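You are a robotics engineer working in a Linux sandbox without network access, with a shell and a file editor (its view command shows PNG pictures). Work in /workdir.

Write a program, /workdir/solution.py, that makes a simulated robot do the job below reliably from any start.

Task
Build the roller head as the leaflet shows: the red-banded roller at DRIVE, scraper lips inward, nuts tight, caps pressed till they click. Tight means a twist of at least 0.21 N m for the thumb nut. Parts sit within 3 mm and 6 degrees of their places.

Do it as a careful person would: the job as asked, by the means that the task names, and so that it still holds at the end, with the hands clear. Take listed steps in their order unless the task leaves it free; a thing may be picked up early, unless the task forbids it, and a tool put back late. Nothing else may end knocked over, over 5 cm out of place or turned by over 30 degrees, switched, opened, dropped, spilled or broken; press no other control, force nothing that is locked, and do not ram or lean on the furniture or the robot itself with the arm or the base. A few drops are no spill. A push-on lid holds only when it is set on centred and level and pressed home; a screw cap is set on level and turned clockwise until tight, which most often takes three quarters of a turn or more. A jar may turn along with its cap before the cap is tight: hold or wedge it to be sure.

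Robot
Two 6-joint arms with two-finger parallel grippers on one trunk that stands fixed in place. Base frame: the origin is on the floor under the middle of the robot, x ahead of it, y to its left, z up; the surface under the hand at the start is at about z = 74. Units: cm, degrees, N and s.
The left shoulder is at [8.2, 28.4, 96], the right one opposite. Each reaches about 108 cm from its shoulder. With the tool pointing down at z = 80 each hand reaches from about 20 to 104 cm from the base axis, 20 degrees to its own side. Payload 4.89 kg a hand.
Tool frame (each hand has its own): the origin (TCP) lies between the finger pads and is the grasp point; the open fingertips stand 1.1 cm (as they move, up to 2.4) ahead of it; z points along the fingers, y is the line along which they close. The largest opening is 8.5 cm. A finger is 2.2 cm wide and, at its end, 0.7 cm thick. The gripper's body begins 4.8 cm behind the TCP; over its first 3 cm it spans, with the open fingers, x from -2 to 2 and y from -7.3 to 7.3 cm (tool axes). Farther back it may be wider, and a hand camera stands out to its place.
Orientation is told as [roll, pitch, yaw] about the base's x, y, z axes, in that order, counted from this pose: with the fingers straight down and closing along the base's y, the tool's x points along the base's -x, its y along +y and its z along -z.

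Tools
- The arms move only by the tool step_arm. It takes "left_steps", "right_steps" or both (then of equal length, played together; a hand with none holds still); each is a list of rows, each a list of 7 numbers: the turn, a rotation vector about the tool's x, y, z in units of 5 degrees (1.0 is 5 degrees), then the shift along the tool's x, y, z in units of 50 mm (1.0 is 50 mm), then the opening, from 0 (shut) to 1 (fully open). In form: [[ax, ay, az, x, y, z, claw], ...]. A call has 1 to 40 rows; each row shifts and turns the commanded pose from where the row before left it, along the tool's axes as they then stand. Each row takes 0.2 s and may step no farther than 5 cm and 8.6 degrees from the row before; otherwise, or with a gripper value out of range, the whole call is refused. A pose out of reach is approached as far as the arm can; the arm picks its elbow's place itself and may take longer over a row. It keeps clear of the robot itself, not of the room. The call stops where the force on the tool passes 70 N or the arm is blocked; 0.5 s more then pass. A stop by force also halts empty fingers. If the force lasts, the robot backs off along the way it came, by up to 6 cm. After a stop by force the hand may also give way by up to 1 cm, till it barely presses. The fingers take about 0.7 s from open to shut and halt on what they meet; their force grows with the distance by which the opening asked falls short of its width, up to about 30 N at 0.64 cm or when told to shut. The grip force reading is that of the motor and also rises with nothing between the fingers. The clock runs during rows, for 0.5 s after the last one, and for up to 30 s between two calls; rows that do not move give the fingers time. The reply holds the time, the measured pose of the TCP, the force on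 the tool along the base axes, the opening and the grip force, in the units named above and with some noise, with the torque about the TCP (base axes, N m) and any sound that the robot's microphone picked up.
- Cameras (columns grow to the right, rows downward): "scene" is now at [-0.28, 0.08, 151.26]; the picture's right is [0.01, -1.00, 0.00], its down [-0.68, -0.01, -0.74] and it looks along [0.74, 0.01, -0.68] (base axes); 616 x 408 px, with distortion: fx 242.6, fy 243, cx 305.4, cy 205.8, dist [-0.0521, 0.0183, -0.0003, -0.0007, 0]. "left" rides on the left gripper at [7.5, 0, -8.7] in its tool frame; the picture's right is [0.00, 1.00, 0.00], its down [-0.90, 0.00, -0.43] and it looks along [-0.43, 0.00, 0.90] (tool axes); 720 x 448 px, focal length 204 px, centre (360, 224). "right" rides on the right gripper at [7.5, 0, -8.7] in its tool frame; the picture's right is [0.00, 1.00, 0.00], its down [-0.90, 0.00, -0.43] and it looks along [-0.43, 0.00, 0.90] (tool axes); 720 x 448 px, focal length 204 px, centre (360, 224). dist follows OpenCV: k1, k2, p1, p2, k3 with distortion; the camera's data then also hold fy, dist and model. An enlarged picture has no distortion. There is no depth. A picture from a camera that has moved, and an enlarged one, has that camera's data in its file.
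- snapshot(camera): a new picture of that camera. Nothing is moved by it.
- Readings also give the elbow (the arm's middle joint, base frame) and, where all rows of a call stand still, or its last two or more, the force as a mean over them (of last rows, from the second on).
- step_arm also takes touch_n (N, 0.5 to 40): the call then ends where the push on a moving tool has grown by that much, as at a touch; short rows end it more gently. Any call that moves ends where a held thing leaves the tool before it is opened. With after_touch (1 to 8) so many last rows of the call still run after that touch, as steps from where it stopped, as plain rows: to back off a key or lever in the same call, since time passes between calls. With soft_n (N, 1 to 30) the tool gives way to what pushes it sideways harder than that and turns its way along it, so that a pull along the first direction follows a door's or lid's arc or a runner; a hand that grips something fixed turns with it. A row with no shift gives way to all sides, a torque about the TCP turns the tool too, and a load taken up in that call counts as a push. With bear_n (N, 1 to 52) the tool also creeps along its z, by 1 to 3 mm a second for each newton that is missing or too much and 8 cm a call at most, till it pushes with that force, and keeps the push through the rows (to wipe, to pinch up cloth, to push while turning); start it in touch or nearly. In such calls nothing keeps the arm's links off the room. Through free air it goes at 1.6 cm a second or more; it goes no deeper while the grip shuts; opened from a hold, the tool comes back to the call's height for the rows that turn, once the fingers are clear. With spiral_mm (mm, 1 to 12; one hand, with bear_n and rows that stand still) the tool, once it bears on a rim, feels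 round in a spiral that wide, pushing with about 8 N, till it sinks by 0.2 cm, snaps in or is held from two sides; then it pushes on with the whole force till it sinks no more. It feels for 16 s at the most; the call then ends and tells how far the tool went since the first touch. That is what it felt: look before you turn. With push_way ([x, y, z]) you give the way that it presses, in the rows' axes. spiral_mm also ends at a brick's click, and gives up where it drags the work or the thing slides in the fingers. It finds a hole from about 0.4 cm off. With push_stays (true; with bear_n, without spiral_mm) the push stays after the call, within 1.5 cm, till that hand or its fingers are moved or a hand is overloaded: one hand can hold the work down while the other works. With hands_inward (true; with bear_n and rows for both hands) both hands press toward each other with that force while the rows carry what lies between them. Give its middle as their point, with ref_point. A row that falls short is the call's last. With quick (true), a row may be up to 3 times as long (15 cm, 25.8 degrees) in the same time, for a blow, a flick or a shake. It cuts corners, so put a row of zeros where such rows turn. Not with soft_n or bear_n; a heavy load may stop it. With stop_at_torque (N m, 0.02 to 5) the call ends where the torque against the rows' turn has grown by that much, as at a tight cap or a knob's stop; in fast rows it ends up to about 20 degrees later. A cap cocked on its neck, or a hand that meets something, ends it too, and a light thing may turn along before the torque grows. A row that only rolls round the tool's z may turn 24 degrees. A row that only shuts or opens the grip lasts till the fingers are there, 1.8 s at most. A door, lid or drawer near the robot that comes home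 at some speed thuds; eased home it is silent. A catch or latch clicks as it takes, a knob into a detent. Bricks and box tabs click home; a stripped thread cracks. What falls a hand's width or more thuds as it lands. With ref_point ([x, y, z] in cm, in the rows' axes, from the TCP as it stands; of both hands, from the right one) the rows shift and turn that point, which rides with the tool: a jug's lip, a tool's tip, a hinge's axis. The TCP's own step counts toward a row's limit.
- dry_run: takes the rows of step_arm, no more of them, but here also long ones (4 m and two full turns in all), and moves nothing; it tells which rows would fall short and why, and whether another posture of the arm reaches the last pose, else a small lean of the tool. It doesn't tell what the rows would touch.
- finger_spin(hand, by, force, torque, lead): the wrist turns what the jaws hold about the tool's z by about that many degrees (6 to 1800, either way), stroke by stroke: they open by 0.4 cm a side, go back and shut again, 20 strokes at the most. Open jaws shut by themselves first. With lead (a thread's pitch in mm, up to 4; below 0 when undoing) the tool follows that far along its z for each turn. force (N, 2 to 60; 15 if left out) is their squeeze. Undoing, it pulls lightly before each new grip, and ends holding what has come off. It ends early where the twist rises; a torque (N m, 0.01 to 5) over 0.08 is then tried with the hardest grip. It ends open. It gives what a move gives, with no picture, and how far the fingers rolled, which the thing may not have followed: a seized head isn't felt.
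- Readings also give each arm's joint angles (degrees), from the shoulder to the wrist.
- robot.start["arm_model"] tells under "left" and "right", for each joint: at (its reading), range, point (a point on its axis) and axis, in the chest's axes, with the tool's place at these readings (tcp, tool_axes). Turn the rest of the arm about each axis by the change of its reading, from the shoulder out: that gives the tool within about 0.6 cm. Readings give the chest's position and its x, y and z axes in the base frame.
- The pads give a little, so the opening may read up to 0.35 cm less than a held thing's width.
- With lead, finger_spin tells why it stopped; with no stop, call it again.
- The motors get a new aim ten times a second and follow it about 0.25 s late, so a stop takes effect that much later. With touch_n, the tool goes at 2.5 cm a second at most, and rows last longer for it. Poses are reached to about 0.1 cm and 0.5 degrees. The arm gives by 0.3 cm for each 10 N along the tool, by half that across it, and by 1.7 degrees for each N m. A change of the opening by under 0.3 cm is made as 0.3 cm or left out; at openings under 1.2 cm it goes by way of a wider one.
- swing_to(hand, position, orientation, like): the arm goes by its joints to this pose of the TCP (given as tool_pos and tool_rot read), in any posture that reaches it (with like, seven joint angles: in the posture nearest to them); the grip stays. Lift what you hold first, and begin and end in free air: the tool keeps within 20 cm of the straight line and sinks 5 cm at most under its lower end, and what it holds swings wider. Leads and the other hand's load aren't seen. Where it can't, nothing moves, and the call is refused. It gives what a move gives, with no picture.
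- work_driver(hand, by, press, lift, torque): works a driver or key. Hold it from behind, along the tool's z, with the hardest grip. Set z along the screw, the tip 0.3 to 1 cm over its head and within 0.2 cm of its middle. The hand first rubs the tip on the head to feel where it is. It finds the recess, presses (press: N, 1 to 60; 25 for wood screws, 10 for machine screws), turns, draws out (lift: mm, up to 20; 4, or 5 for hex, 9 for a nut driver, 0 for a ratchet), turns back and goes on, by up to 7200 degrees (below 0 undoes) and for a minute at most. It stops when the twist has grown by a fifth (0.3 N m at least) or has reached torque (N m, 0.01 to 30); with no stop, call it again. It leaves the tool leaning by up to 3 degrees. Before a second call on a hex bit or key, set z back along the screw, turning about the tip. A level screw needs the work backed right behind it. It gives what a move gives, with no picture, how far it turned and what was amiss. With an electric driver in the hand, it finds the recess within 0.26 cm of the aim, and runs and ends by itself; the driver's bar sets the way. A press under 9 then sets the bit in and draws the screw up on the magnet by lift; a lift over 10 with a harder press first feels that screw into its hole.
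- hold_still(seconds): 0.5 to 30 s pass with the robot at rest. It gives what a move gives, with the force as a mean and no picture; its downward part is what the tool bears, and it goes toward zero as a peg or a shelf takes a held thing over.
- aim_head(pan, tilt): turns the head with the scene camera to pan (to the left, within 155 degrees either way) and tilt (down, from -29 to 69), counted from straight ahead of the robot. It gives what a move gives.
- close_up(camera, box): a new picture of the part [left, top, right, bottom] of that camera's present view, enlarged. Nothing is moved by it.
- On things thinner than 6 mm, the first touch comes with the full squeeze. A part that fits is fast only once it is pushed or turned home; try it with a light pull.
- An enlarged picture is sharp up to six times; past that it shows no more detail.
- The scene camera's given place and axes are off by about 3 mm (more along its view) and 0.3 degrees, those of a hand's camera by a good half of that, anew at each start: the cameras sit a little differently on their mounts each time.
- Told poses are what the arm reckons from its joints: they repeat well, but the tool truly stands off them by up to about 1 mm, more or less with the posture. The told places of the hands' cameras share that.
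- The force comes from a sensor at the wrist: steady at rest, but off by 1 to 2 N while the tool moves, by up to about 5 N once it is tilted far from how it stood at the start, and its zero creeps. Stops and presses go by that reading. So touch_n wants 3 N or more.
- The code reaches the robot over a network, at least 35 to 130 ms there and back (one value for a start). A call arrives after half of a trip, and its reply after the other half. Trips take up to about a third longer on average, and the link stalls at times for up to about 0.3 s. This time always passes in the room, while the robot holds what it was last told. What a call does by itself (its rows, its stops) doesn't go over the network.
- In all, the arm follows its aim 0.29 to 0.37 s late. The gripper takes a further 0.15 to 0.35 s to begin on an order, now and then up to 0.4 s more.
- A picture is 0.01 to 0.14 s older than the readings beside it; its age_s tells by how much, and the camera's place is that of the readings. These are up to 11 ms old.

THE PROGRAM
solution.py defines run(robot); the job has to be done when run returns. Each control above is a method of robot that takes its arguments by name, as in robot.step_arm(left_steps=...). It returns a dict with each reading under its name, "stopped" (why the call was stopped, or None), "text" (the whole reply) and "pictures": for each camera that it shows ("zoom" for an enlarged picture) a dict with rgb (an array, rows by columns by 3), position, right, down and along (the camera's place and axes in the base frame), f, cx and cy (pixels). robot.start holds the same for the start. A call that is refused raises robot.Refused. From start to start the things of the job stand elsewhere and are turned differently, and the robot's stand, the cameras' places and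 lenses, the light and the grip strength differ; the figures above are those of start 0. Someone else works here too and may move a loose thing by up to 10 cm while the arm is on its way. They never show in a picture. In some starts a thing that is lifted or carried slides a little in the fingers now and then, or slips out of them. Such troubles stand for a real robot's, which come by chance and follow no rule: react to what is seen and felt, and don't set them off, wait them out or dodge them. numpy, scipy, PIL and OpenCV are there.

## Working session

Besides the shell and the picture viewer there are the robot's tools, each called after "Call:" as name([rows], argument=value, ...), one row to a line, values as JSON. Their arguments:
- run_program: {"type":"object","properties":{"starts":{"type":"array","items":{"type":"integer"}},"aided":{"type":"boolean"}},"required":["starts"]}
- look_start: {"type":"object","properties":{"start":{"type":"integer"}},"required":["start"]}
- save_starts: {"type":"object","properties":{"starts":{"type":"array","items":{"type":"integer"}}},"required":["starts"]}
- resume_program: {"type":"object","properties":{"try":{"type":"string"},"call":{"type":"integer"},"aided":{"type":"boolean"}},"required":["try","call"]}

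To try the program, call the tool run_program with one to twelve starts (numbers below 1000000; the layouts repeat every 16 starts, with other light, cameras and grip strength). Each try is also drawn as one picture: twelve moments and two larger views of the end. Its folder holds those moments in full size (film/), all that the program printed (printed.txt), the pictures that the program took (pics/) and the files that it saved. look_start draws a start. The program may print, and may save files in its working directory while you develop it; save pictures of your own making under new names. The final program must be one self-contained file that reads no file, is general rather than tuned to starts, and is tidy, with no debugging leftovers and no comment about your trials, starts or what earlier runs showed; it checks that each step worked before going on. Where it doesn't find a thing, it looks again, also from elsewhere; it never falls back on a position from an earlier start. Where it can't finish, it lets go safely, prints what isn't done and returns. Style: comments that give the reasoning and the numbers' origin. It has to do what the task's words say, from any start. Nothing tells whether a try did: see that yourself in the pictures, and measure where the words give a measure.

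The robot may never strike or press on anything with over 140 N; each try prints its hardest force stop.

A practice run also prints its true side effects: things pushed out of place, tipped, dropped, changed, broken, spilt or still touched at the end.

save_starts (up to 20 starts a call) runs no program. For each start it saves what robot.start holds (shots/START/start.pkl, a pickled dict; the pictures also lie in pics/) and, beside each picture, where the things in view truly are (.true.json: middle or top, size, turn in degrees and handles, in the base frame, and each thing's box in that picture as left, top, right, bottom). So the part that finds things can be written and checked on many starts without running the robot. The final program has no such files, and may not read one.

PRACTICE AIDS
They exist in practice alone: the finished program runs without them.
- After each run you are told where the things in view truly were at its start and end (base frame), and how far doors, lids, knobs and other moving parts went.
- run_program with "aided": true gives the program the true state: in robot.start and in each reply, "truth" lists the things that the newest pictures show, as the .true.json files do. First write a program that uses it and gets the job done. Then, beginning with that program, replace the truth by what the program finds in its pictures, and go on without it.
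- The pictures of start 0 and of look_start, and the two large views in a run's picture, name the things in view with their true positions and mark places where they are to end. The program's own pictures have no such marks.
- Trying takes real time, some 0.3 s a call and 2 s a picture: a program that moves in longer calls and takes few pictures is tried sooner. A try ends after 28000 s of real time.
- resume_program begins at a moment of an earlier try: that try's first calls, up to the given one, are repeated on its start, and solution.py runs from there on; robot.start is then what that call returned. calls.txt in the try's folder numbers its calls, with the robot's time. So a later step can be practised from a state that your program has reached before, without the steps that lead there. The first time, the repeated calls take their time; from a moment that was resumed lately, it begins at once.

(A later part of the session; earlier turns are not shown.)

```bash
cd /workdir; cat src/n_work.py; cat dev/rec.py dev/env.py dev/s.sh dev/f.sh
```

```text
# ---------------------------------------------------------------------------
# Handling the parts
# ---------------------------------------------------------------------------

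def following(kind, old, new):
    """The least move that takes a part from one pose to the like of another."""
    if len(kind.same) > 4:  # round, so its turn about its own axis means nothing
        axes = turn_onto(old[:3, 2], new[:3, 2])
        return shift(apply(new, kind.middle)) @ axes @ shift(-apply(old, kind.middle))
    return min(new @ kind.same, key=lambda pose: gap(pose, old)[1]) @ inverse(old)


class Fitter:
    """Builds the roller head."""

    GIVE = 0.015  # cm that the arm yields sideways to each newton
    TWIST = 0.3  # N m: well over the 0.21 asked for, and about what the pads can give

    def __init__(self, robot):
        self.link, self.bench = Link(robot), Bench()
        self.arms = [Arm(self.link, hand, self.bench) for hand in HANDS]
        self.eyes = Eyes(self.link, self.bench, self.arms)
        self.planner = Planner(self.bench, self.arms)
        self.steps = leaflet(self.bench)
        self.told = set()  # DEV

    # ----- taking a part -----

    def pick(self, move):
        arm, thing, hold, planned = move.arm, move.thing, move.hold, move.thing.pose
        back = shift(0, 0, -hold.standoff)
        self.eyes.make_way(arm)
        wide = round(min(hold.opening + 2, FULL_OPENING), 1)  # so that the fingers hide less
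        arm.spread(wide if arm.gaps([move.pick @ back], wide).min() > 1 else hold.opening)
        arm.travel(move.pick @ back)
        # Anything may have been moved meanwhile, the part or what lies round it.
        self.eyes.glance(arm, thing.middle)
        if thing not in self.bench.things:
            raise Trouble(f"the {thing.kind.name} is no longer where it was")
        fit = self.eyes.measure(thing, [arm.look(thing.hull(), 0.5)], 0.15, stiffness([0.2, 0.2, 0.05], 1))
        thing.pose = fit.pose
        tool = following(thing.kind, planned, thing.pose) @ move.pick
        distance, angle = gap(tool, move.pick)
        if distance > 1 or angle > 6 or arm.gaps(between(tool @ back, tool, 1), hold.opening, [thing]).min() < -0.08:
            LOG("  replan", distance, angle)
            return False
        arm.open_to(hold.opening)
        arm.settle(tool @ back)
        arm.line(tool, 0.5, touch_n=6)
        arm.wait(2)
        LOG("  at", difference(arm.pose, tool) * [10, 10, 10, 1, 1, 1])
        if gap(arm.pose, tool)[0] < 0.3:
            arm.open_to(0)
        LOG("  gripped", arm.opening, hold.width, arm.force, self.link.reply[f"{arm.hand}_grip_force"])
        if not -0.5 < arm.opening - hold.width < 0.3:
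            thing.inspected = False
            arm.withdraw(hold)
            raise Trouble(f"the fingers missed the {thing.kind.name}")
        arm.take(thing)
        lifted = shift(Planner.LIFT * Z) @ arm.aim
        if not arm.follow(between(arm.aim, lifted, 0.5) + [lifted] * 3, touch_n=15):
            raise Trouble(f"the {thing.kind.name} did not come up")
        self.check_grasp(arm)
        return True

    def check_grasp(self, arm):
        """Measures how the part really sits in the fingers."""
        thing = arm.load
        fit = self.eyes.measure(thing, [arm.look(thing.hull(), 0.5)], 0.3, stiffness(0.3, 3))
        if fit.score < 0.55:
            # Between flat pads it can only have slid along them or swung about the closing line.
            pads, view = arm.pose @ shift(0, 0, fingertip(arm.opening) - 0.8), arm.look(thing.hull(), 2)
            guesses = [pads @ shift(x, 0, z) @ turn(Y, swing) @ inverse(pads) @ thing.pose
                       for x, z, swing in itertools.product((0, -0.7, 0.7), (0, -0.7, 0.7), range(-45, 46, 15))]
            guesses = [Fit(thing.kind.shape, guess, [view], 0.35, stiffness(0.4, 8), 200).pose for guess in guesses]
            guesses.sort(key=lambda pose: -view.agreement(thing.kind.shape, pose))
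            rival = max((Fit(thing.kind.shape, guess, [view], 0.1, stiffness(0.2, 3)) for guess in guesses[:6]),
                        key=lambda fit: fit.score)
            fit = rival if rival.score > fit.score + 0.1 else fit
            LOG("    regrasp", fit.score, difference(fit.pose, thing.pose))
        if fit.score < 0.4:
            raise Trouble(f"the {thing.kind.name} has shifted in the fingers")
        thing.pose, arm.grasp = fit.pose, inverse(arm.pose) @ fit.pose

    # ----- putting it down -----

    def put_down(self, arm, places, drops=None):
        """Sets the load down on the handiest of some (pose, cost) pairs."""
        thing = arm.load
        goal, drop = self.planner.landing(arm, places, drops=drops)
        arm.travel(shift(Planner.LIFT * Z) @ goal @ inverse(arm.grasp))
        with contextlib.suppress(Trouble):  # if it cannot be seen, the touch still finds the floor
            self.check_grasp(arm)
        tool = shift(drop * Z) @ goal @ inverse(arm.grasp)
        arm.settle(shift((Planner.LIFT - drop) * Z) @ tool)
        arm.line(shift(-0.15 * (drop == 0) * Z) @ tool, 0.2, touch_n=4)
        arm.wait(2)
        LOG("  put down", drop, difference(arm.pose, tool) * [10, 10, 10, 1, 1, 1], arm.force)
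        arm.withdraw(arm.hold)
        thing.pose, thing.inspected = goal, False

    def line_up(self, arm, seat, hover):
        """Measures a seat with the camera that also measures the grasp, so that errors cancel."""
        bench = self.bench
        mouth = apply(seat.pose(), np.concatenate([0.7 * circle(8) + (seat.depth - down) * Z for down in (0, 1.5)]))
        arm.travel(self.eyes.peephole(arm, hover, mouth))
        self.check_grasp(arm)
        near, wide = arm.look(mouth, 1.5), arm.look(bench.frame.hull())
        if self.eyes.measure(bench.assembly(), [wide], 0.2, stiffness(0.08, 0.15), bench.standing).score < 0.4:
            bench.frame.inspected = False
            raise Trouble("the frame has moved")
        fit = self.eyes.measure(bench.frame, [near, wide], 0.2, stiffness(0.08, 0.15))
        if fit.score > 0.45:  # else too little of it shows to better what is known
            bench.move_frame(fit.pose)
        if seat.shaft:  # it may turn and lean, but stays in its lower bush
            seat.shaft.pose = self.eyes.measure(seat.shaft, [near], 0.1, stiffness(0.02, [0.3, 0.3, 5])).pose

    def fit(self, arm, seat):
        """Takes the load to its seat and lets go of it there."""
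        thing, heard = arm.load, len(self.link.sounds)
        for _ in range(3):
            goal, drop = self.planner.landing(arm, [(seat.pose(), 0)], seat)
            above = shift(seat.rise * Z)
            self.line_up(arm, seat, above @ goal @ inverse(arm.grasp))
            goal = following(thing.kind, goal, seat.pose()) @ goal
            arm.travel(above @ goal @ inverse(arm.grasp))
            for _ in range(3):  # till it no longer slides in the fingers
                before = arm.grasp
                self.check_grasp(arm)
                arm.settle(above @ goal @ inverse(arm.grasp))
                if gap(before, arm.grasp)[0] < 0.15:
                    break
            hover, hold = arm.aim, arm.hold
            with contextlib.suppress(Dropped):  # by now it may well have dropped into place
                if not self.insert(arm, seat, goal, drop):
                    arm.line(placed(arm.aim, [*arm.aim[:2, 3], hover[2, 3]]), 0.5)
                    self.check_grasp(arm)
                    continue
            landed = thing.pose
            arm.withdraw(hold)
            seat.part, thing.built = thing, True
            thing.pose = following(thing.kind, landed, seat.pose()) @ landed if seat.kind is not GEAR else placed(landed, goal[:3, 3])
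            seat.clicked = "snap" in self.link.sounds[heard:]
            self.check_seat(arm, seat)
            return
        raise Trouble(f"the {seat.name} would not go on")

    def insert(self, arm, seat, goal, drop):
        """Brings the load down from over its seat; False if it will not go."""
        if seat.kind is NUT:  # it meets the thread 0.9 cm short of the plate, and must catch it
            if not self.lower(arm, shift(0.95 * Z) @ goal):
                return False
            arm.follow([turn_about(goal[:3, 3], Z, -angle) @ arm.aim for angle in range(8, 65, 8)])
            return True
        mates = [gear for gear in self.bench.all(GEAR) if gear.built]
        if seat.kind is GEAR and mates:  # on its square but over the other gear, turn teeth to gaps
            if not self.lower(arm, shift(1.7 * Z) @ goal):
                return False
            line = bearing(mates[0].middle - goal[:3, 3])
            phase = 2 * line + TOOTH / 2 - bearing(mates[0].pose[:3, 0]) - bearing(goal[:3, 0])
            twist = turn_about(goal[:3, 3], Z, wrap(phase, TOOTH))
            LOG("  mesh", wrap(phase, TOOTH))
            arm.line(twist @ arm.aim, swing=3)
            arm.wait(3)
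            seat.shaft.pose = twist @ seat.shaft.pose
        return self.lower(arm, shift(drop * Z) @ goal)

    def lower(self, arm, goal):
        """Goes straight down till the load is at a pose's height; False if it stays on a rim."""
        level, free, searches = (goal @ inverse(arm.grasp))[2, 3], arm.force, 0
        for _ in range(12):
            # Aiming 0.3 cm too deep presses it home with about 7 N.
            arm.line(placed(arm.aim, [*arm.aim[:2, 3], level - 0.3]), 0.25, touch_n=7)
            arm.wait(3)
            felt, short = arm.force - free, arm.pose[2, 3] - level
            LOG("  lowered", difference(arm.pose @ arm.grasp, goal) * [10, 10, 10, 1, 1, 1], felt, arm.torque, bool(self.link.reply["stopped"]))
            if short < 0.22:
                return True
            if np.linalg.norm(felt[:2]) > 2.5:  # its guide pulls it aside: give way
                arm.line(shift(self.GIVE * felt * [1, 1, 0]) @ arm.aim)
                arm.wait(2)
            elif searches < 4:
                self.search(arm, searches)
                searches += 1
            else:
                break
        return False

    def search(self, arm, attempt):
        """Feels for the way in, with the load bearing lightly on something."""
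        height = arm.pose[2, 3]
        LOG("  SEARCH", attempt)
        if attempt == 0:  # a firmer push, for a part that only rubs
            arm.line(shift(-0.45 * Z) @ arm.aim, 0.15)
        elif arm.load.kind in (GEAR, SPROCKET) and attempt != 2:  # corners of a square, or teeth
            pressed = shift(-0.15 * Z) @ arm.aim
            for angle in (2, 4, -2, -4, -6, 6, 8, -8, 0):
                arm.follow([turn_about(arm.load.pose[:3, 3], Z, angle * attempt ** 0.5 * 0.5) @ pressed] * 3)
                if arm.pose[2, 3] < height - 0.12:
                    break
        else:
            arm.follow([arm.aim] * 2, bear_n=10, spiral_mm=2 + attempt, push_way=(-arm.pose[2, :3]).tolist())
            LOG("   ", self.link.reply["stopped"], [l for l in self.link.reply["text"].split("\n") if not l.startswith(('left', 'right', 't:', 'chest', 'head', 'stopped'))])

    def check_seat(self, arm, seat):
        """Looks whether a part is in its seat, and how far it has yet to go down."""
        thing, view = seat.part, arm.look(apply(seat.pose(), seat.kind.hull), 1.0)
        seated, fits = placed(thing.pose, seat.pose()[:3, 3]), []
        for height in np.arange(0.8 * (seat.kind is NUT), seat.depth + 0.5, 0.5):
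            thing.pose = shift(height * Z) @ seated
            fits.append(self.eyes.measure(thing, [view], 0.25, stiffness([0.1, 0.1, 0.25], 3)))
            if fits[-1].score > 0.6:
                break
        fit = max(fits, key=lambda fit: fit.score)
        off = fit.pose[:3, 3] - seated[:3, 3]
        if fit.score < 0.35 or np.linalg.norm(off[:2]) > 0.3 or angle_between(fit.pose[:3, 2], seated[:3, 2]) > 6:
            thing.built, thing.inspected, seat.part = False, False, None
            raise Trouble(f"the {seat.name} is not in its place")
        thing.pose = fit.pose if seat.kind in (GEAR, NUT) or off[2] > 0.25 else seated
        seat.done = off[2] < 0.25 and seat.kind is not NUT and (seat.clicked or seat.kind not in CAPS)
        LOG("  seat", seat.name, off * 10, seat.done)

    # ----- making it fast -----

    def press(self, seat):
        """Presses a part home with the fingertips: shut on a cap, else astride its shaft or stud."""
        thing, heard = seat.part, len(self.link.sounds)
        opening = 0.0 if seat.kind in (*CAPS, PLATE) else 1.4
        top = apply(seat.pose(), Z * {DRIVE: 10.6, IDLE: 10.6}.get(seat.kind, seat.kind.hull[:, 2].max()))
        rise = max(thing.pose[2, 3] - seat.pose()[2, 3], seat.depth) + 1.5
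        arm, tool = self.planner.pressing(thing, top, opening, rise)
        self.eyes.make_way(arm)
        arm.spread(opening)
        arm.travel(shift(rise * Z) @ tool)
        arm.settle(shift(rise * Z) @ tool)
        for force in (15, 32) if seat.kind in CAPS else (15,):  # push fits take 30 N at the most
            arm.line(shift(-1.6 * Z) @ tool, 0.15, touch_n=force)
            LOG("  pressed", difference(arm.pose, tool)[:3] * 10, arm.force, self.link.sounds[heard:])
            seat.clicked = "snap" in self.link.sounds[heard:]
            if seat.clicked:
                break
        arm.line(shift(rise * Z) @ tool, 1.0)
        arm.spread(5)
        self.check_seat(arm, seat)
        if not seat.done:
            raise Trouble(f"the {seat.name} did not go home")

    def tighten(self, seat):
        """Runs a nut down stroke by stroke, about its own axis however the tool has to lean."""
        nut = seat.part
        arm, hold, bearings = self.planner.stroke(nut, seat)
        LOG("STROKES", arm.hand, angle_between(hold.pose[:3, 2], -Z), hold.cost, bearings[[0, -1]])

        def tool(angle):
            return shift(nut.pose[:3, 3]) @ turn(Z, angle) @ hold.pose

        def measure(spread):
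            fit = self.eyes.measure(nut, [arm.look(nut.hull(), 0.5)], 0.2, stiffness(spread, 0.5))
            nut.pose = placed(nut.pose, fit.pose[:3, 3])
            return fit.score > 0.3

        def twist():
            """N m about the nut's axis, counted from the readings with open fingers."""
            lever = (arm.pose[:3, 3] - nut.pose[:3, 3]) / 100
            return (arm.torque - torque + np.cross(lever, arm.force - force))[2]

        def tight():
            """One reading is good to 0.03 N m and may be a jolt, so two have to agree."""
            return sorted(twists)[-2] > self.TWIST

        self.eyes.make_way(arm)
        arm.spread(hold.opening)
        arm.travel(tool(bearings[0]) @ shift(0, 0, -hold.standoff))
        if not measure(0.1):
            self.check_seat(arm, seat)
        arm.settle(tool(bearings[0]) @ shift(0, 0, -hold.standoff))
        arm.line(tool(bearings[0]), 0.5, touch_n=6)
        snug, twists = False, [0, 0]
        for _ in range(int(3600 / np.ptp(bearings)) + 6):  # it takes about six turns
            arm.wait(2)
            force, torque = arm.force, arm.torque
            arm.open_to(0)
            if abs(arm.opening - hold.width) > 0.4:
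                break
            if snug:
                # A torque stop comes late and then turns back, so the last degrees go step by step.
                for reached in np.arange(bearings[0], bearings[-1], -2)[1:14]:
                    arm.follow([tool(reached)] * 3)
                    twists.append(twist())
                    if tight():
                        break
                LOG("  twists", np.array(twists[-13:]))
                snug = max(twists[-13:]) > 0.1
            else:
                snug = not arm.follow([shift(PITCH * (angle - bearings[0]) / 360 * Z) @ tool(angle)
                                       for angle in bearings], stop_at_torque=0.12)
                reached = min(bearings, key=lambda angle: gap(tool(angle), arm.aim)[1])
                arm.wait(3)
            held = arm.force
            arm.open_to(hold.opening)
            if tight() or len(twists) > 50:
                break
            arm.wait(2)
            LOG("  stroke", snug, bearings[0] - reached, "force", held - arm.force, "high", round(nut.pose[2, 3] - seat.pose()[2, 3], 2))
            # The sideways pull tells how far the axis was missed; half of that is made good.
            nut.pose = shift(self.GIVE / 2 * (held - arm.force) * [1, 1, 0] + PITCH * (reached - bearings[0]) / 360 * Z) @ nut.pose
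            arm.follow([tool(angle) for angle in bearings[::-1] if angle > reached] + [tool(bearings[0])] * 3)
            if not measure([0.002, 0.002, 0.1]):
                break
            arm.line(tool(bearings[0]))
        arm.withdraw(hold)
        LOG("  tight", sorted(twists)[-3:], nut.pose[2, 3] - seat.pose()[2, 3])
        seat.done = sorted(twists)[-2] > 0.25 and nut.pose[2, 3] - seat.pose()[2, 3] < 0.3
        if not seat.done:
            raise Trouble(f"the {seat.name} is not tight")

    # ----- the whole job -----

    def advance(self, seats, attempt):
        """Does the next thing that these seats of one step call for."""
        started = [seat for seat in seats if seat.part]
        if started:
            (self.tighten if started[0].kind is NUT else self.press)(started[0])
            return
        kind = seats[0].kind
        things = self.eyes.find(kind)
        move = self.planner.next_move(things, [seat for seat in seats if seat.kind is kind])
        if not move.thing.inspected:
            self.eyes.inspect(apply(move.thing.pose, kind.core), [move.thing], attempt)
            if not move.thing.inspected and move.thing in self.bench.things:
                self.bench.things.remove(move.thing)  # it did not show from near
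            return
        LOG("MOVE", kind.name, move.arm.hand, move.seat and move.seat.name, round(move.cost, 1), "lean", round(angle_between(move.pick[:3, 2], -Z)))
        if self.pick(move):
            if move.seat:
                self.fit(move.arm, move.seat)
            else:
                self.put_down(move.arm, [(move.end.pose, 0)])

    def recover(self):
        """Frees the hands and takes them out of the way."""
        for arm in self.arms:
            with contextlib.suppress(Dropped):
                arm.escape()
                if arm.load:
                    self.put_down(arm, self.planner.refuges(arm), (0, 0.4, 1, 2, 3))
            arm.park()

    def work(self, seats):
        """Keeps at one step till it is done; False if it will not be."""
        patience, failed = 16, False
        for attempt in range(40):
            try:
                if failed:
                    self.recover()
                    self.eyes.survey()
                frame, = self.eyes.find(FRAME)
                if not self.eyes.calibrated:
                    self.eyes.calibrate()
                elif not frame.inspected:
                    self.eyes.follow_frame(attempt)
                failed = False
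                self.arms[0].wait(1); CHECKPOINT(self)  # DEV
                self.advance([seat for seat in seats if not seat.done], attempt)
            except Exception as trouble:  # whatever it was, the hands must be got clear
                LOG("TROUBLE", trouble, "" if isinstance(trouble, Trouble) else _tb.format_exc())
                if str(trouble) not in self.told: print(f"Trouble: {trouble}."); self.told.add(str(trouble))  # DEV
                patience, failed = patience - getattr(trouble, "weight", 1), True
            if patience <= 0 or all(seat.done for seat in seats):
                break
        return all(seat.done for seat in seats)

    def build(self):
        for seats in self.steps:  # each rests on the one before, so a failed step ends the job
            if not all(seat.done for seat in seats) and not self.work(seats):
                break
        for _ in range(3):
            with contextlib.suppress(Trouble):
                self.recover()
                break
        undone = [seat.name for seats in self.steps for seat in seats if not seat.done]
        print(f"Not done: {', '.join(undone)}." if undone else "The roller head is built.")


def run(robot):
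    if fitter := RESUMED(): return fitter.build()  # DEV
    Fitter(robot).build()


# ==== development wrapper: records every call for offline replay ====
import pickle as _pk, time as _tm, traceback as _tb, builtins as _bi, os as _os, glob as _gl
class _Rec:
    def __init__(s, robot):
        s._r = robot; s.start = robot.start; s.Refused = robot.Refused; s.f = open('rec.pkl', 'wb'); s.n = 0; s.t = 0
        s._put('start', {}, robot.start)
    def _put(s, name, kw, r):
        q = dict(r); q['pictures'] = {k: {**p, 'rgb': cv2.imencode('.jpg', p['rgb'][..., ::-1], [1, 97])[1]} for k, p in r.get('pictures', {}).items()}
        _pk.dump((name, kw, q, s.n), s.f); s.f.flush()
    def __getattr__(s, name):
        def f(**kw):
            s.n += 1
            r = getattr(s._r, name)(**kw); s._put(name, kw, r); s.t = r.get('t', s.t); return r
        return f
_log = None; _rec = None
def LOG(*a):
    print(f"[{_rec.n} t{_rec.t:.0f} c{_tm.process_time():.0f}]", *a, file=_log, flush=True)
_KINDS = {k.name: k for k in (*FIXTURES, FRAME, *PARTS)}
class _P(_pk.Pickler):
    def persistent_id(s, o):
        if isinstance(o, Kind): return 'kind:' + o.name
        if isinstance(o, _Rec): return 'robot'
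        if isinstance(o, type) and globals().get(o.__name__) is o and o.__module__ == Fitter.__module__: return 'class:' + o.__name__
class _U(_pk.Unpickler):
    def persistent_load(s, i):
        return _rec if i == 'robot' else _KINDS[i[5:]] if i.startswith('kind:') else globals()[i[6:]]
def CHECKPOINT(fitter):
    _os.makedirs('ck', exist_ok=True)
    with open(f'ck/{_rec.n}.pkl', 'wb') as f: _P(f).dump((fitter, _rec.start))
    LOG('CHECKPOINT')
def RESUMED():
    """The fitter of the checkpoint whose readings match robot.start, or None."""
    if _rec.start['t'] == 0: return None
    run, n = open('/workdir/dev/resume.txt').read().split()
    fitter, _rec.start = _U(open(_gl.glob(f'/workdir/runs/{run}*/ck/{n}.pkl')[0], 'rb')).load()
    _rec.n = int(n); LOG('resumed', run, n, fitter.link.reply['t'], _rec._r.start['t'], [gap(tool_pose(_rec._r.start, a.hand), a.pose) for a in fitter.arms])
    return fitter
_main = run
def run(robot):
    global _log, _rec
    np.set_printoptions(precision=2, suppress=True, linewidth=200)
    _log = open('log.txt', 'w'); _rec = _Rec(robot)
    try: _main(_rec)
    except Exception:
        LOG(_tb.format_exc()); print('CRASH', _tb.format_exc()[-300:])
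    LOG('end')
import glob,pickle,json,sys,time,os
import numpy as np
np.set_printoptions(precision=2, suppress=True, linewidth=200)
def LOG(*a): print(*a)
for _f in sorted(glob.glob('/workdir/src/*.py')): exec(compile(open(_f).read(),_f,'exec'))
def records(d):
    if not os.path.isdir(d): d=sorted(glob.glob(f'/workdir/runs/{d}*'))[-1]
    f=open(d+'/rec.pkl','rb')
    while True:
        try: yield pickle.load(f)[:3]
        except (EOFError,pickle.UnpicklingError): return
def decoded(r): return {**r,'pictures':{k:{**p,'rgb':cv2.imdecode(p['rgb'],1)[...,::-1].copy()} for k,p in r['pictures'].items()}}
def overlay(v,things,k=1,gamma=1,col=(0,0,255)):
    im=cv2.resize(np.uint8(255*(v.rgb[...,::-1]/255)**gamma),None,fx=k,fy=k,interpolation=cv2.INTER_CUBIC)
    for shape,pose in things:
        for p in v.outline(shape,pose,600)[1]: cv2.circle(im,tuple(np.round(((p+.5)*k-.5)*8).astype(int)),5,col,-1,cv2.LINE_AA,3)
    return im
def grid(ims,cols,out='dev/a.png',size=None):
    w,h=size or (max(i.shape[1] for i in ims),max(i.shape[0] for i in ims)); o=[]
    for i in ims:
        k=min(w/i.shape[1],h/i.shape[0]); i=cv2.resize(i,None,fx=k,fy=k,interpolation=cv2.INTER_AREA if k<1 else cv2.INTER_CUBIC)[:h,:w]
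        c=np.zeros((h,w,3),np.uint8); c[:i.shape[0],:i.shape[1]]=i; o.append(c)
    while len(o)%cols: o.append(o[0]*0)
    cv2.imwrite(out,np.vstack([np.hstack(o[i:i+cols]) for i in range(0,len(o),cols)]))
def loadviews(d):
    T,S=pickle.load(open(sorted(glob.glob(f'/workdir/runs/{d}*'))[-1]+'/views.pkl','rb'))
    for e in S:
        e['view']=View(cv2.imdecode(e['png'],1),e['pose'],e['f'],e['c'],[(finger_shape(8.5),e['tool']@SIDEWAYS)] if 'tool' in e else [])
    return T,S
KINDS={'roller head frame':FRAME,'bronze bush':BUSH,'idle roller':IDLE,'drive roller':DRIVE,'roller scraper':SCRAPER,'bearing plate':PLATE,'thumb nut':NUT,'nylon gear':GEAR,'chain sprocket':SPROCKET,'green shaft cap':GREEN_CAP,'red shaft cap':RED_CAP}
def truepose(t):
    k=KINDS[t['name']]; R=turn(Z,t['yaw']); c=(k.hull.min(0)+k.hull.max(0))/2
    return shift(t['centre'])@R@shift(-c)
BYNAME={k.name:k for k in (*FIXTURES,FRAME,*PARTS)}
class FakeLink:
    def __init__(s,start): s.robot=s; s.start=start; s.reply=dict(start)
def loadbench(n):
    o,T,_=pickle.load(open(f'/workdir/dev/benches/{n}.pkl','rb')); b=Bench(); b.outline=o; b.things=[Thing(BYNAME[k],p,True) for k,p,_ in T]
    link=FakeLink(pickle.load(open(f'/workdir/shots/{n}/start.pkl','rb')))
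    return b,[Arm(link,h,b) for h in HANDS]

def pics(d,first,last=None):
    if not os.path.isdir(d): d=sorted(glob.glob(f'/workdir/runs/{d}*'))[-1]
    f=open(d+'/rec.pkl','rb'); out=[]
    while True:
        try: name,kw,r,n=pickle.load(f)
        except (EOFError,pickle.UnpicklingError): return out
        if (n in first if last is None else first<=n<=last):
            for k,p in r['pictures'].items():
                if k=='zoom' or name!='close_up' and last is None:
                    im=cv2.imdecode(p['rgb'],1); cv2.putText(im,f'{n} {k}',(5,22),0,.8,(0,255,255),2); out.append(im)
class _Robot:
    class Refused(Exception): pass
class _U(pickle.Unpickler):
    def persistent_load(s, i):
        return ROBOT if i == 'robot' else BYNAME[i[5:]] if i.startswith('kind:') else globals()[i[6:]]
ROBOT=_Robot()
def loadck(run,n):
    F,ROBOT.start=_U(open(sorted(glob.glob(f'/workdir/runs/{run}*/ck/{n}.pkl'))[-1],'rb')).load(); return F
def setpose(F,run,n):
    f=open(sorted(glob.glob(f'/workdir/runs/{run}*'))[-1]+'/rec.pkl','rb')
    while True:
        name,kw,r,k=pickle.load(f)
        if k>n: break
        if 't' in r: F.link.reply=r
    for a in F.arms: a.aim=a.pose
#!/bin/bash
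# s.sh RUNGLOB...: troubles and notable events
for d in "$@"; do for r in $(ls -d /workdir/runs/$d*); do echo "== $(basename $r) $(tail -1 $r/log.txt | cut -d']' -f1)"; grep -h -e TROUBLE -e ' tight ' -e 'SEARCH [1-9]' -e Traceback -e regrasp -e 'put down' -e HEARD $r/log.txt | grep -v 'HEARD snap' | sed -E 's/ t[0-9]+ c[0-9]+\]/]/; s/ +/ /g; s/np.float64\(([0-9]\.[0-9]{0,2})[0-9]*\)/\1/g; s/([0-9]\.[0-9]{2})[0-9]+/\1/g' | cut -c1-110 | uniq -f1 -c | sed -E 's/^ +1 //; s/^ +/x/' | head -${N:-14}; done; done
#!/bin/bash
# f.sh RUN A B [width]: log lines of calls A..B
awk -v a=$2 -v b=$3 '{n=substr($1,2)+0; if(n>=a&&n<=b)print}' $(ls -d /workdir/runs/$1* | tail -1)/log.txt | sed -E 's/ t[0-9]+ c[0-9]+\]/]/; s/ +/ /g; s/\[ /[/g; s/ \]/]/g; s/ mm\/deg//; s/ share 1.00//; s/ tilt 0 yaw 0//' | cut -c1-${4:-170}
```

```bash
cd /workdir; cat src/j_find.py; cat dev/dry.py
```

```text
# ---------------------------------------------------------------------------
# Finding things: colour proposes places, and the edges of the models decide
# ---------------------------------------------------------------------------

def ramp(value, none, full):
    return np.clip((value - none) / (full - none), 0, 1)


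def tints(rgb):
    """For each colour of the kit, how well every pixel shows it (0 to 1).

    The light's colour cancels when all is taken relative to the wooden top.  The bounds
    enclose the values measured on each kind of part.
    """
    red, green, blue = cv2.split(np.log(cv2.GaussianBlur(rgb.astype(np.float32), (0, 0), 1) + 6))
    u, v, light = red - green, blue - green, green
    wood = (abs(u - 0.22) < 0.12) & (abs(v + 0.32) < 0.16) & (light > 4)
    usual = [np.median(value[wood]) for value in (u, v, light)] if wood.mean() > 0.02 else (0.21, -0.31, 5)
    u, v, light = u - np.float32(usual[0]), v - np.float32(usual[1]), light - np.float32(usual[2])
    grey = ramp(np.hypot(u + 0.2, v - 0.31), 0.2, 0.12)
    return {"wood": lambda: ramp(np.hypot(u, v), 0.16, 0.1),
            "purple": lambda: ramp(np.hypot(u + 0.09, v - 0.62), 0.2, 0.12),
            "white": lambda: grey * ramp(light, -0.7, -0.35),
            "grey": lambda: grey * ramp(light, 0.55, 0.2),
            "black": lambda: grey * ramp(light, 0.2, -0.2),
            "bronze": lambda: ramp(v, -0.1, -0.22) * ramp(u, -0.45, -0.3),
            "cream": lambda: ramp(u + 0.4 * v, -0.02, -0.07) * ramp(np.hypot(u, v), 0.36, 0.28)
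            * ramp(v, 0.28, 0.2),
            "blue": lambda: ramp(u, -0.25, -0.4) * ramp(v, 0.45, 0.6),
            "green": lambda: ramp(u, -0.4, -0.55) * ramp(v, 0.3, 0.15),
            "red": lambda: ramp(u, 0.3, 0.5) * ramp(v, -0.1, 0.05)}


def paint(mask, view, thing, value):
    """Fills a thing's silhouette."""
    for solid in thing.kind.shape.solids + thing.kind.shape.bulk:
        corners = np.concatenate([np.c_[solid.outline(), np.full(len(solid.outline()), z)]
                                  for z in (solid.low, solid.high)])
        pixels = np.clip(view.project(apply(thing.pose, corners)), -9000, 9000)
        cv2.fillConvexPoly(mask, cv2.convexHull(np.round(pixels).astype(np.int32)), value)


class Sighting(Thing):
    """A thing as one picture shows it.  score and colour are 0 to 1; worth ranks rivals."""

    def __init__(self, kind, guess, view, slack, belief):
        fit = Fit(kind.shape, guess, [view], slack, belief)
        if kind.twins and fit.score > 0.25:
            poses = [fit.pose] + [fit.pose @ twin for twin in kind.twins]
            # A twin that would have to stand on its head in the table is no rival.
            floor = apply(fit.pose, kind.hull)[:, 2].min() - 1
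            best = max((pose for pose in poses if apply(pose, kind.hull)[:, 2].min() > floor),
                       key=lambda pose: view.agreement(kind.shape, pose))
            if best is not fit.pose:
                fit = Fit(kind.shape, best, [view], 2 / view.scale(best[:3, 3]), belief)
        super().__init__(kind, fit.pose)
        self.score, self.share, self.information = fit.score, fit.share, fit.information
        self.worth, self.colour = view.agreement(kind.shape, fit.pose), 1.0

    def __repr__(self):  # DEV
        return f"{self.kind.name} {self.middle} tilt {self.tilt:.0f} yaw {bearing(self.pose[:3, 0]):.0f} score {self.score:.2f} share {self.share:.2f} colour {self.colour:.2f} worth {self.worth:.1f}"  # DEV


class Finder:
    """Looks for things in one picture."""

    def __init__(self, view, bench):
        self.view, self.bench, self.own = view, bench, list(view.blockers)
        self.tint = functools.lru_cache(None)(lambda colour, table=tints(view.rgb): table[colour]())
        green = cv2.GaussianBlur(view.rgb[..., 1].astype(np.float32), (0, 0), 1)
        self.relief = cv2.morphologyEx(green, cv2.MORPH_GRADIENT, np.ones((5, 5))) / (green + 20)

    def piece(self, point, radius, without=(), scale=np.inf):
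        """A piece of the picture that knows what may stand in the way of that point."""
        piece, sight = self.view.around(point, radius, scale), unit(point - self.view.eye)
        piece.blockers = self.own + [
            (thing.kind.shape, thing.pose) for thing in self.bench.things
            if thing not in without and thing.kind not in FIXTURES
            and np.linalg.norm(np.cross(thing.middle - point, sight)) < radius + thing.kind.radius]
        return piece

    def table_outline(self):
        """The corners of the large smooth stretches of wood."""
        smooth = np.uint8((self.tint("wood") > 0.5) & (self.relief < 0.16))
        _, labels, stats, _ = cv2.connectedComponentsWithStats(
            cv2.morphologyEx(smooth, cv2.MORPH_OPEN, np.ones((9, 9), np.uint8)))
        areas = stats[1:, cv2.CC_STAT_AREA]
        large = np.isin(labels, 1 + np.flatnonzero(areas > 0.1 * areas.sum()))
        hull = cv2.convexHull(cv2.findNonZero(np.uint8(large)))
        return self.view.at_height(hull[:, 0], self.bench.height)[:, :2].astype(np.float32)

    def spots(self, kind, near=False):
        """Pixels at the middle of patches of a kind's colour that nothing known accounts for."""
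        view, bench = self.view, self.bench
        free = np.zeros(view.rgb.shape[:2], np.uint8)
        top = np.concatenate([np.c_[bench.outline, np.full(len(bench.outline), bench.height + rise)]
                              for rise in (0, 1.5)])
        top = top[(top - view.eye) @ view.pose[:3, 2] > 0]
        cv2.fillConvexPoly(free, cv2.convexHull(np.clip(view.project(top), -9000, 9000).astype(np.int32)), 1)
        grounds = bench.all(*MATS) + (bench.ledges() if near and kind.colour not in ("white", "grey") else [])
        for thing in bench.things:
            if thing not in grounds:
                paint(free, view, thing, 0)
        patch = self.tint(kind.colour) * free
        if kind is GEAR:  # hardly paler than the wood, but toothed
            patch *= ramp(self.relief, 0.08, 0.2)
        size = kind.blob * view.scale(view.at_height(view.size / 2, bench.height))
        step = max(1, int(size / 8))
        patch = cv2.resize(patch, None, fx=1 / step, fy=1 / step, interpolation=cv2.INTER_AREA)
        inner, outer = (cv2.GaussianBlur(patch, (0, 0), width * size / step, borderType=cv2.BORDER_CONSTANT)
                        for width in (0.3, 0.5 * kind.radius / kind.blob + 0.5))
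        patch = inner - outer
        for _ in range(kind.count + 7):
            _, height, _, peak = cv2.minMaxLoc(patch)
            if height < 0.06:
                return
            yield (np.array(peak) + 0.5) * step
            cv2.circle(patch, peak, int((0.75 * size + 0.25 * size * kind.radius / kind.blob) / step), 0, -1)

    def rested(self, kind, rest, pixel):
        """The pose in which a thing, resting so, has its middle on a pixel."""
        pose = rest @ shift(-kind.middle)
        rise = -apply(pose, kind.hull)[:, 2].min()
        floor = self.bench.floor(kind, self.view.at_height(pixel, self.bench.height + MAT_TOP + rise))
        for ledge in self.bench.ledges()[::-1] if kind in PARTS else ():
            solid = ledge.kind.shape.solids[0]
            top = apply(ledge.pose, [[0, 0, solid.low], [0, 0, solid.high]])[:, 2].max()
            point = self.view.at_height(pixel, top + rise)
            if top + rise < self.view.eye[2] and solid.side_distance(apply(inverse(ledge.pose), point)[:2]) < 0:
                floor = top
        return shift(self.view.at_height(pixel, floor + rise)) @ pose

    def match(self, kind, poses, window, without=()):
        """Slides each pose over the picture by up to window cm; the best place for each, best first."""
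        point = np.mean([apply(pose, kind.middle) for pose in poses], 0)
        piece = self.piece(point, kind.radius + window, without, 30 / kind.radius)
        reach = int(window * piece.scale(point)) + 1
        gx, gy = piece.slopes(0)
        xx, xy, yy = (gx * gx).sum(-1), (gx * gy).sum(-1), (gy * gy).sum(-1)
        layers = []
        for angle in np.radians(np.arange(0, 180, 15)):
            across = xx * np.cos(angle) ** 2 + xy * np.sin(2 * angle) + yy * np.sin(angle) ** 2
            power = np.maximum(across - 4 * (xx + yy - across), 0).astype(np.float32)
            layers.append(cv2.blur(cv2.dilate(power / (power + 3), np.ones((2, 2))), (2, 2), anchor=(0, 0)))
        grid = np.stack(np.meshgrid(*map(np.arange, piece.size)), -1)
        layers.append(sample(self.tint(kind.colour), self.view.project(piece.eye + piece.rays(grid)))[..., 0])
        windows = np.lib.stride_tricks.sliding_window_view(
            np.pad(layers, ((0, 0), (reach, reach), (reach, reach))), (2 * reach + 1,) * 2, (1, 2))
        found = []
        for pose in poses:
            _, pixels, normals, share = piece.outline(kind.shape, pose, 150)
            if share < 0.3 or len(pixels) < 15:
                continue
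            bins = np.round(np.degrees(np.arctan2(normals[:, 1], normals[:, 0])) / 15).astype(int) % 12
            edges = windows[(bins, *np.round(pixels).astype(int).T[::-1])].mean(0)
            core = np.clip(np.round(piece.project(apply(pose, kind.core))), 0, piece.size - 1).astype(int)
            scores = edges * (0.4 + windows[(-1, *core.T[::-1])].mean(0))
            middle, best = apply(pose, kind.middle), cv2.minMaxLoc(scores)
            moved = piece.at_height(piece.project(middle) + best[3] - reach, middle[2])
            found.append((best[1], shift(moved - middle) @ pose))
        return [pose for _, pose in sorted(found, key=lambda pair: -pair[0])]

    def sight(self, kind, pose, without=(), near=False):
        """Fits a thing.  It is taken to rest flat on its floor unless the picture says otherwise."""
        # The mats' edges are rounded, and show as lines only in a coarse picture.
        piece = self.piece(apply(pose, kind.middle), kind.radius + 1, without, 5 if kind in MATS else np.inf)
        slack = 0.06 * kind.radius + 0.05
        resting, leaning = stiffness([1.5, 1.5, 0.06], [0.3, 0.3, 8]), stiffness([1.5, 1.5, 0.5 if near else 0.1], 8)
        seen = Sighting(kind, pose, piece, slack, leaning if kind in PARTS else resting)
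        if kind in PARTS and seen.score > 0.25:
            axis = seen.pose[:3, 2]
            flat = turn_onto(axis, axis * [0, 0, 1] if abs(axis[2]) > 0.7 else axis * [1, 1, 0]) @ seen.pose
            flat = self.rested(kind, placed(flat, 0), self.view.project(seen.middle))
            rival = Sighting(kind, flat, piece, slack / 2, resting)
            seen = rival if rival.worth > seen.worth - 0.1 * abs(seen.worth) else seen
        core = apply(seen.pose, kind.core)
        core = core[piece.shows(core)] if piece.shows(core).sum() > 5 else core
        seen.colour = sample(self.tint(kind.colour), self.view.project(core)).mean()
        if kind in ROLLERS and self.banded(seen.pose, piece) == (kind is IDLE):
            seen.colour = 0.0
        return seen

    @staticmethod
    def banded(pose, view):
        """Whether a roller is redder at its bands than 1 cm nearer its middle; None if they are hidden."""
        out, heights = np.tile(circle(36), (2, 1)), np.repeat([2.3, 9.9], 36)[:, None]
        points = apply(pose, 2.5 * out + heights * Z)
        shown = ((out @ pose[:3, :3].T * unit(view.eye - points)).sum(1) > 0.3) & view.shows(points)
        if shown.sum() < 6:
            return None
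        inward = np.sign(6.1 - heights[shown]) * [1.0, -0.3, -0.15, 0, 0.15, 0.3]
        pixels = view.project(points[shown, None] + inward[..., None] * pose[:3, 2])
        tones = np.log(sample(view.rgb, pixels) + 6.0) @ [1, -1, 0]
        LOG("     red", round(np.median(tones.max(1) - tones[:, 0]), 2))
        return np.median(tones.max(1) - tones[:, 0]) > 0.15

    def best_at(self, kind, pixel, window, without=(), near=False, first=()):
        """The best account of a kind of thing about a pixel, in any resting pose."""
        poses = self.match(kind, [*first, *(self.rested(kind, rest, pixel) for rest in kind.rests)],
                           window, without)
        chosen = []
        # A shape looks a little different where it has slid to, so the best are slid again.
        for pose in poses and self.match(kind, poses[:10], window / 2, without):
            if len(chosen) < 3 and all(angle_between(pose[:3, 2], other[:3, 2]) > 40
                                       or kind.radius > 4 and gap(pose, other)[1] > 25 for other in chosen):
                chosen.append(pose)
        return max((self.sight(kind, pose, without, near) for pose in chosen),
                   key=lambda seen: seen.worth, default=None)

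    def search(self, kind, near=False):
        """Adds the missing things of a kind to the bench."""
        missing = kind.count - len(self.bench.all(kind))
        found = []
        for spot in self.spots(kind, near) if missing > 0 else ():
            seen = self.best_at(kind, spot, 0.6 * kind.blob + 0.2 * kind.radius, near=near)
            LOG("   ", seen)
            if seen and self.credible(seen):
                found.append(seen)
        for seen in sorted(found, key=lambda seen: -seen.worth):
            if len(self.bench.all(kind)) < kind.count and self.credible(seen):
                self.bench.things.append(Thing(kind, seen.pose, near and kind in PARTS))

    def search_mats(self):
        """The two mats differ only in their holders, so they are told apart as a pair."""
        table = [[self.best_at(kind, spot, 12) for kind in MATS]
                 for spot in itertools.islice(self.spots(MATS[0]), 2)]
        LOG("   ", *[seen for row in table for seen in row])
        pairs = [[seen for seen in (row[column] for row, column in zip(table, order)) if seen and seen.colour > 0.3]
                 for order in ((0, 1), (1, 0))]
        for seen in max(pairs, key=lambda pair: (len(pair), sum(seen.worth for seen in pair))):
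            self.bench.things.append(Thing(seen.kind, seen.pose))

    def credible(self, seen, without=()):
        core = points_as_balls(apply(seen.pose, seen.kind.core))
        others = [thing for thing in self.bench.things if thing not in without and thing.kind not in FIXTURES]
        clash = any((thing.gaps(core[:, None]) < 0.3 * (thing not in self.bench.ledges())).mean() > 0.35 for thing in others)
        # The leaflet shows pictures of the parts, and nothing of the kit lies behind it.
        printed = any(leaflet.kind.shape.hides(apply(inverse(leaflet.pose), seen.middle[None]),
                                               apply(inverse(leaflet.pose), self.view.eye))[0]
                      for leaflet in self.bench.all(LEAFLET))
        return (seen.score > 0.42 and seen.colour > 0.3 and seen.share > 0.3 and not clash
                and not printed and self.bench.inside(seen.middle) > -1)

    def sees(self, thing):
        piece = self.piece(thing.middle, thing.kind.radius + 1, [thing])
        return piece.outline(thing.kind.shape, thing.pose, 100)[3] > 0.6 and piece.scale(thing.middle) > 9

    def review(self, thing, near):
        """Corrects a thing's pose, or strikes it off if it is not where it should show."""
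        kind, alone = thing.kind, [thing]
        seen = self.sight(kind, thing.pose, alone, near)
        # A long thing also matches itself a good way along, so a poor match is sought farther off.
        for window in (1.5, 0.7 * kind.radius)[:1 + (kind.radius > 4)]:
            if seen.score < 0.65 or not self.credible(seen, alone) or window == 1.5 and not thing.inspected:
                other = self.best_at(kind, self.view.project(thing.middle), window, alone, near,
                                     [thing.pose, seen.pose])
                seen = other if other and other.worth > seen.worth else seen
        LOG("    review", seen, "moved", seen.middle - thing.middle)
        if not self.credible(seen, alone):
            self.bench.things.remove(thing)
        elif near or not thing.inspected or np.linalg.norm(seen.middle - thing.middle) > 1.5:
            thing.pose, thing.inspected = seen.pose, near

    def review_frame(self):
        """Follows the frame, and all that is built on it, if it has been pushed elsewhere."""
        bench, frame, whole = self.bench, self.bench.frame, self.bench.assembly()
        seen = self.sight(whole.kind, frame.pose, bench.standing)
        LOG("    frame", seen, seen.middle - frame.middle)
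        if not frame.inspected or seen.score < 0.42 or gap(seen.pose, frame.pose)[0] > 1.5:
            seen = self.best_at(whole.kind, self.view.project(frame.middle), 12, bench.standing, first=[frame.pose])
            if seen and seen.score > 0.42:
                bench.move_frame(min(seen.pose @ spins(360, 180), key=lambda pose: gap(pose, frame.pose)[1]))
                frame.inspected = False

    def update(self, near):
        """Brings the loose parts on the bench into line with this picture."""
        for kind in PARTS:
            for thing in self.bench.all(kind):
                if thing.loose and self.sees(thing):
                    self.review(thing, near)
        for kind in (FRAME, *PARTS):
            self.search(kind, near)


# kinematic dry run of the whole job on the stored benches: dry.py N...
exec(open('dev/env.py').read())
import types, traceback as _tb
V=os.environ.get('V')
def CHECKPOINT(f): pass
EV=[]
def LOG(*a):
    if V and (V=='2' or a[0] in('MOVE','TROUBLE','STROKES')): print(*a)
    if a[0] in('MOVE','TROUBLE','STROKES'): EV.append(a)
class Fake:
    class Refused(Exception): pass
    def __init__(s,start): s.start=start; s.r={k:v for k,v in start.items() if k!='pictures'}; s.p={h:tool_pose(start,h) for h in HANDS}; s.width=0; s.slow=0; s.minroom=9
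    def aim_head(s,**k): return s.r
    def snapshot(s,**k): return s.start
    def step_arm(s,**k):
        r=dict(s.r); r['stopped']=None; r.pop('heard',None)
        for h in HANDS:
            for row in k.get(h+'_steps',()):
                row=np.array(row)
                if np.linalg.norm(row[:3])*5>8.6 or np.linalg.norm(row[3:6])>1: raise s.Refused('far')
                s.p[h]=s.p[h]@placed(turn(row[:3]*5),row[3:6]*5); r[h+'_opening']=row[6]*8.5 if row[6] else s.width; r['t']+=.2
                if np.isnan(F.arms[HANDS.index(h)].linkage.joints(s.p[h])).any(): print('UNREACHABLE',s.p[h][:3,3])
            r[h+'_tool_pos']=s.p[h][:3,3]; r[h+'_tool_rot']=Rotation.from_matrix((s.p[h]@DOWN)[:3,:3]).as_euler('xyz',degrees=True)
        if k.get('touch_n')==12: s.slow+=1
        if k.get('touch_n')==15 and s.width==0: r['heard']='snap'
        s.r=r; return r
Eyes.survey=lambda s:s.make_way()
def _gl(s,arm,p):
    for t in s.bench.things:
        if np.linalg.norm(t.middle-p)<8: t.inspected=True
Eyes.glance=_gl
Eyes.measure=lambda s,t,*a,**k: types.SimpleNamespace(pose=t.pose,score=.8)
Arm.look=lambda *a,**k:None
_pick,_tight,_press,_low=Fitter.pick,Fitter.tighten,Fitter.press,Fitter.lower
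def pick(s,m): s.link.robot.width=m.hold.width; return _pick(s,m)
def tight(s,seat):
    s.link.robot.width=2.8; s.TWIST=-1
    try: _tight(s,seat)
    except Trouble as t:
        if 'not tight' not in str(t): raise
    seat.done=True; seat.part.pose=seat.pose()
def press(s,seat): s.link.robot.width=0; _press(s,seat)
Fitter.pick,Fitter.tighten,Fitter.press=pick,tight,press
for n in map(int,sys.argv[1:]):
    b,_=loadbench(n); R=Fake(pickle.load(open(f'/workdir/shots/{n}/start.pkl','rb'))); F=Fitter(R); F.bench.things,F.bench.outline=b.things,b.outline; F.eyes.calibrated=True
    EV.clear(); t=time.time(); print('==',n,end=' '); F.build()
    print('   t%.0f cpu%.0f slow%d'%(R.r['t'],time.time()-t,R.slow),'troubles',sum(e[0]=='TROUBLE' for e in EV),[f'{e[1]}:{e[4]}{"" if e[3] else " relay"}' for e in EV if e[0]=='MOVE' and (e[4]>7 or not e[3])],[f'{e[2]:.0f}/{np.ptp(e[4])}' for e in EV if e[0]=='STROKES'])
```

```bash
cd /workdir; cat dev/st.py; dev/f.sh 019_start55 165 190; dev/f.sh 019_start61 140 172
```

```text
exec(open('dev/env.py').read())
import pickle
def recs(d):
    d=sorted(glob.glob(f'/workdir/runs/{d}*'))[-1]; f=open(d+'/rec.pkl','rb')
    while True:
        try: yield pickle.load(f)
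        except (EOFError,pickle.UnpicklingError): return
run,a,b,h=sys.argv[1],int(sys.argv[2]),int(sys.argv[3]),sys.argv[4]
for name,kw,r,n in recs(run):
    if a<=n<=b and name=='step_arm':
        P=tool_pose(r,h); F=np.array(r.get(f'{h}_mean force') or r[f'{h}_contact_force'])
        print(n,len(kw[f'{h}_steps']),'pos',P[:3,3],'yawy',round(bearing(P[:3,1])),'open',r[f'{h}_opening'],'F',F,'Ftool',P[:3,:3].T@F,'T',r[f'{h}_ft_torque'])
[165] gripped 4.96 5.0 [0.72 -0.6 0.15] 42.2
[167] measure idle roller score 0.74 share 0.99 [0.27 -0.87 -0.33 -0.35 0.16 -0.13]
[169] measure idle roller score 0.78 share 0.99 [0.01 -0.04 0.07 -0.03 -0. -0.03]
[171] measure frame score 0.73 share 0.83 [0.38 0.83 0.18 -0.04 0.09 -0.1]
[171] measure frame score 0.77 share 0.38 [0.36 1.32 0.29 -0.12 0.09 -0.08]
[174] measure idle roller score 0.78 share 0.99 [0.01 0.01 -0.03 0.01 -0.01 0.08]
[175] settle [0.24 -0.44 -0.89 -0. -0.09 -0.05]
[176] settle [0.14 0.36 0.51 -0. -0.09 -0.05]
[178] lowered [0.41 -0.54 6.71 -0. -0.17 0.01] [-1.1 -0.4 0.59] [0.25 -0.05 0.01] False
[178] SEARCH 0
[181] lowered [0.61 -0.42 6.18 0.2 -0.24 -0.13] [-0.16 -1.13 1.36] [0.35 0.1 -0.09] False
[181] SEARCH 1
[182] STOP stopped in row 2 (left hand): it sank and bears again, or is held from two sides; the commanded pose is now the measured one
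[182] stopped in row 2 (left hand): it sank and bears again, or is held from two sides; the commanded pose is now the measured one ['the left tool went since the first to
[184] lowered [-0.22 1.29 -0.38 2.39 -0.06 -1.26] [-1.05 -0.06 7.89] [0.01 -0.08 0.02] False
[187] measure idle roller score 0.76 [-0.96 1.75 -0.61 -0.08 -0.06 0.09]
[187] seat idle roller at the IDLE end [-0.96 1.75 -0.61] True
[188] CHECKPOINT
[188] MOVE scraper left scraper at the IDLE end 0.7 lean 10
[140] settle [0.22 -0.05 -1.97 0.12 -0.04 -0.19]
[141] settle [1.12 0.35 0.43 0.12 -0.04 -0.19]
[142] settle [-0.78 0.45 0.23 0.12 -0.04 -0.19]
[145] lowered [-0.25 -0.71 22.82 0.15 -0.24 -0.19] [-2.6 0.7 0.15] [-0.04 -0.13 -0.18] False
[149] lowered [-0.23 -0.21 22.92 0.1 -0.25 -0.27] [-2.97 -0.1 0.25] [-0.02 -0.18 -0.16] False
[153] lowered [-0.28 -0.13 22.98 0.14 -0.14 -0.19] [-0.14 0.3 -0.24] [-0.03 -0.08 -0.14] False
[153] SEARCH 0
[156] lowered [-1.54 0.32 21.55 0.17 -0.03 0.1] [-3.07 0.23 2.48] [-0.05 -0.08 -0.09] False
[160] lowered [-1.65 0.38 21.45 0.22 -0.03 0.09] [-0.72 0.35 0.55] [-0.01 -0.06 -0.11] False
[160] SEARCH 1
[161] STOP stopped in row 2 (left hand): it sank and bears again, or is held from two sides; the commanded pose is now the measured one
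[161] stopped in row 2 (left hand): it sank and bears again, or is held from two sides; the commanded pose is now the measured one ['the left tool went since the first to
[163] lowered [-3.29 -0.52 15.78 -0.16 0.12 -1.01] [0. 0.09 0.59] [-0.02 -0.12 -0.15] False
[163] SEARCH 2
[164] STOP stopped in row 2 (left hand): it sank and bears again, or is held from two sides; the commanded pose is now the measured one
[164] stopped in row 2 (left hand): it sank and bears again, or is held from two sides; the commanded pose is now the measured one ['the left tool went since the first to
[166] lowered [-2.93 -1.72 0.08 0.2 0.16 -4.41] [-0.7 0.59 6.52] [0. -0.03 -0.12] False
[169] measure idle roller score 0.69 share 0.76 [-0.07 -0.79 -0.06 0.12 -0.2 0.15]
[169] seat idle roller at the IDLE end [-0.07 -0.79 -0.06] True
[170] CHECKPOINT
```

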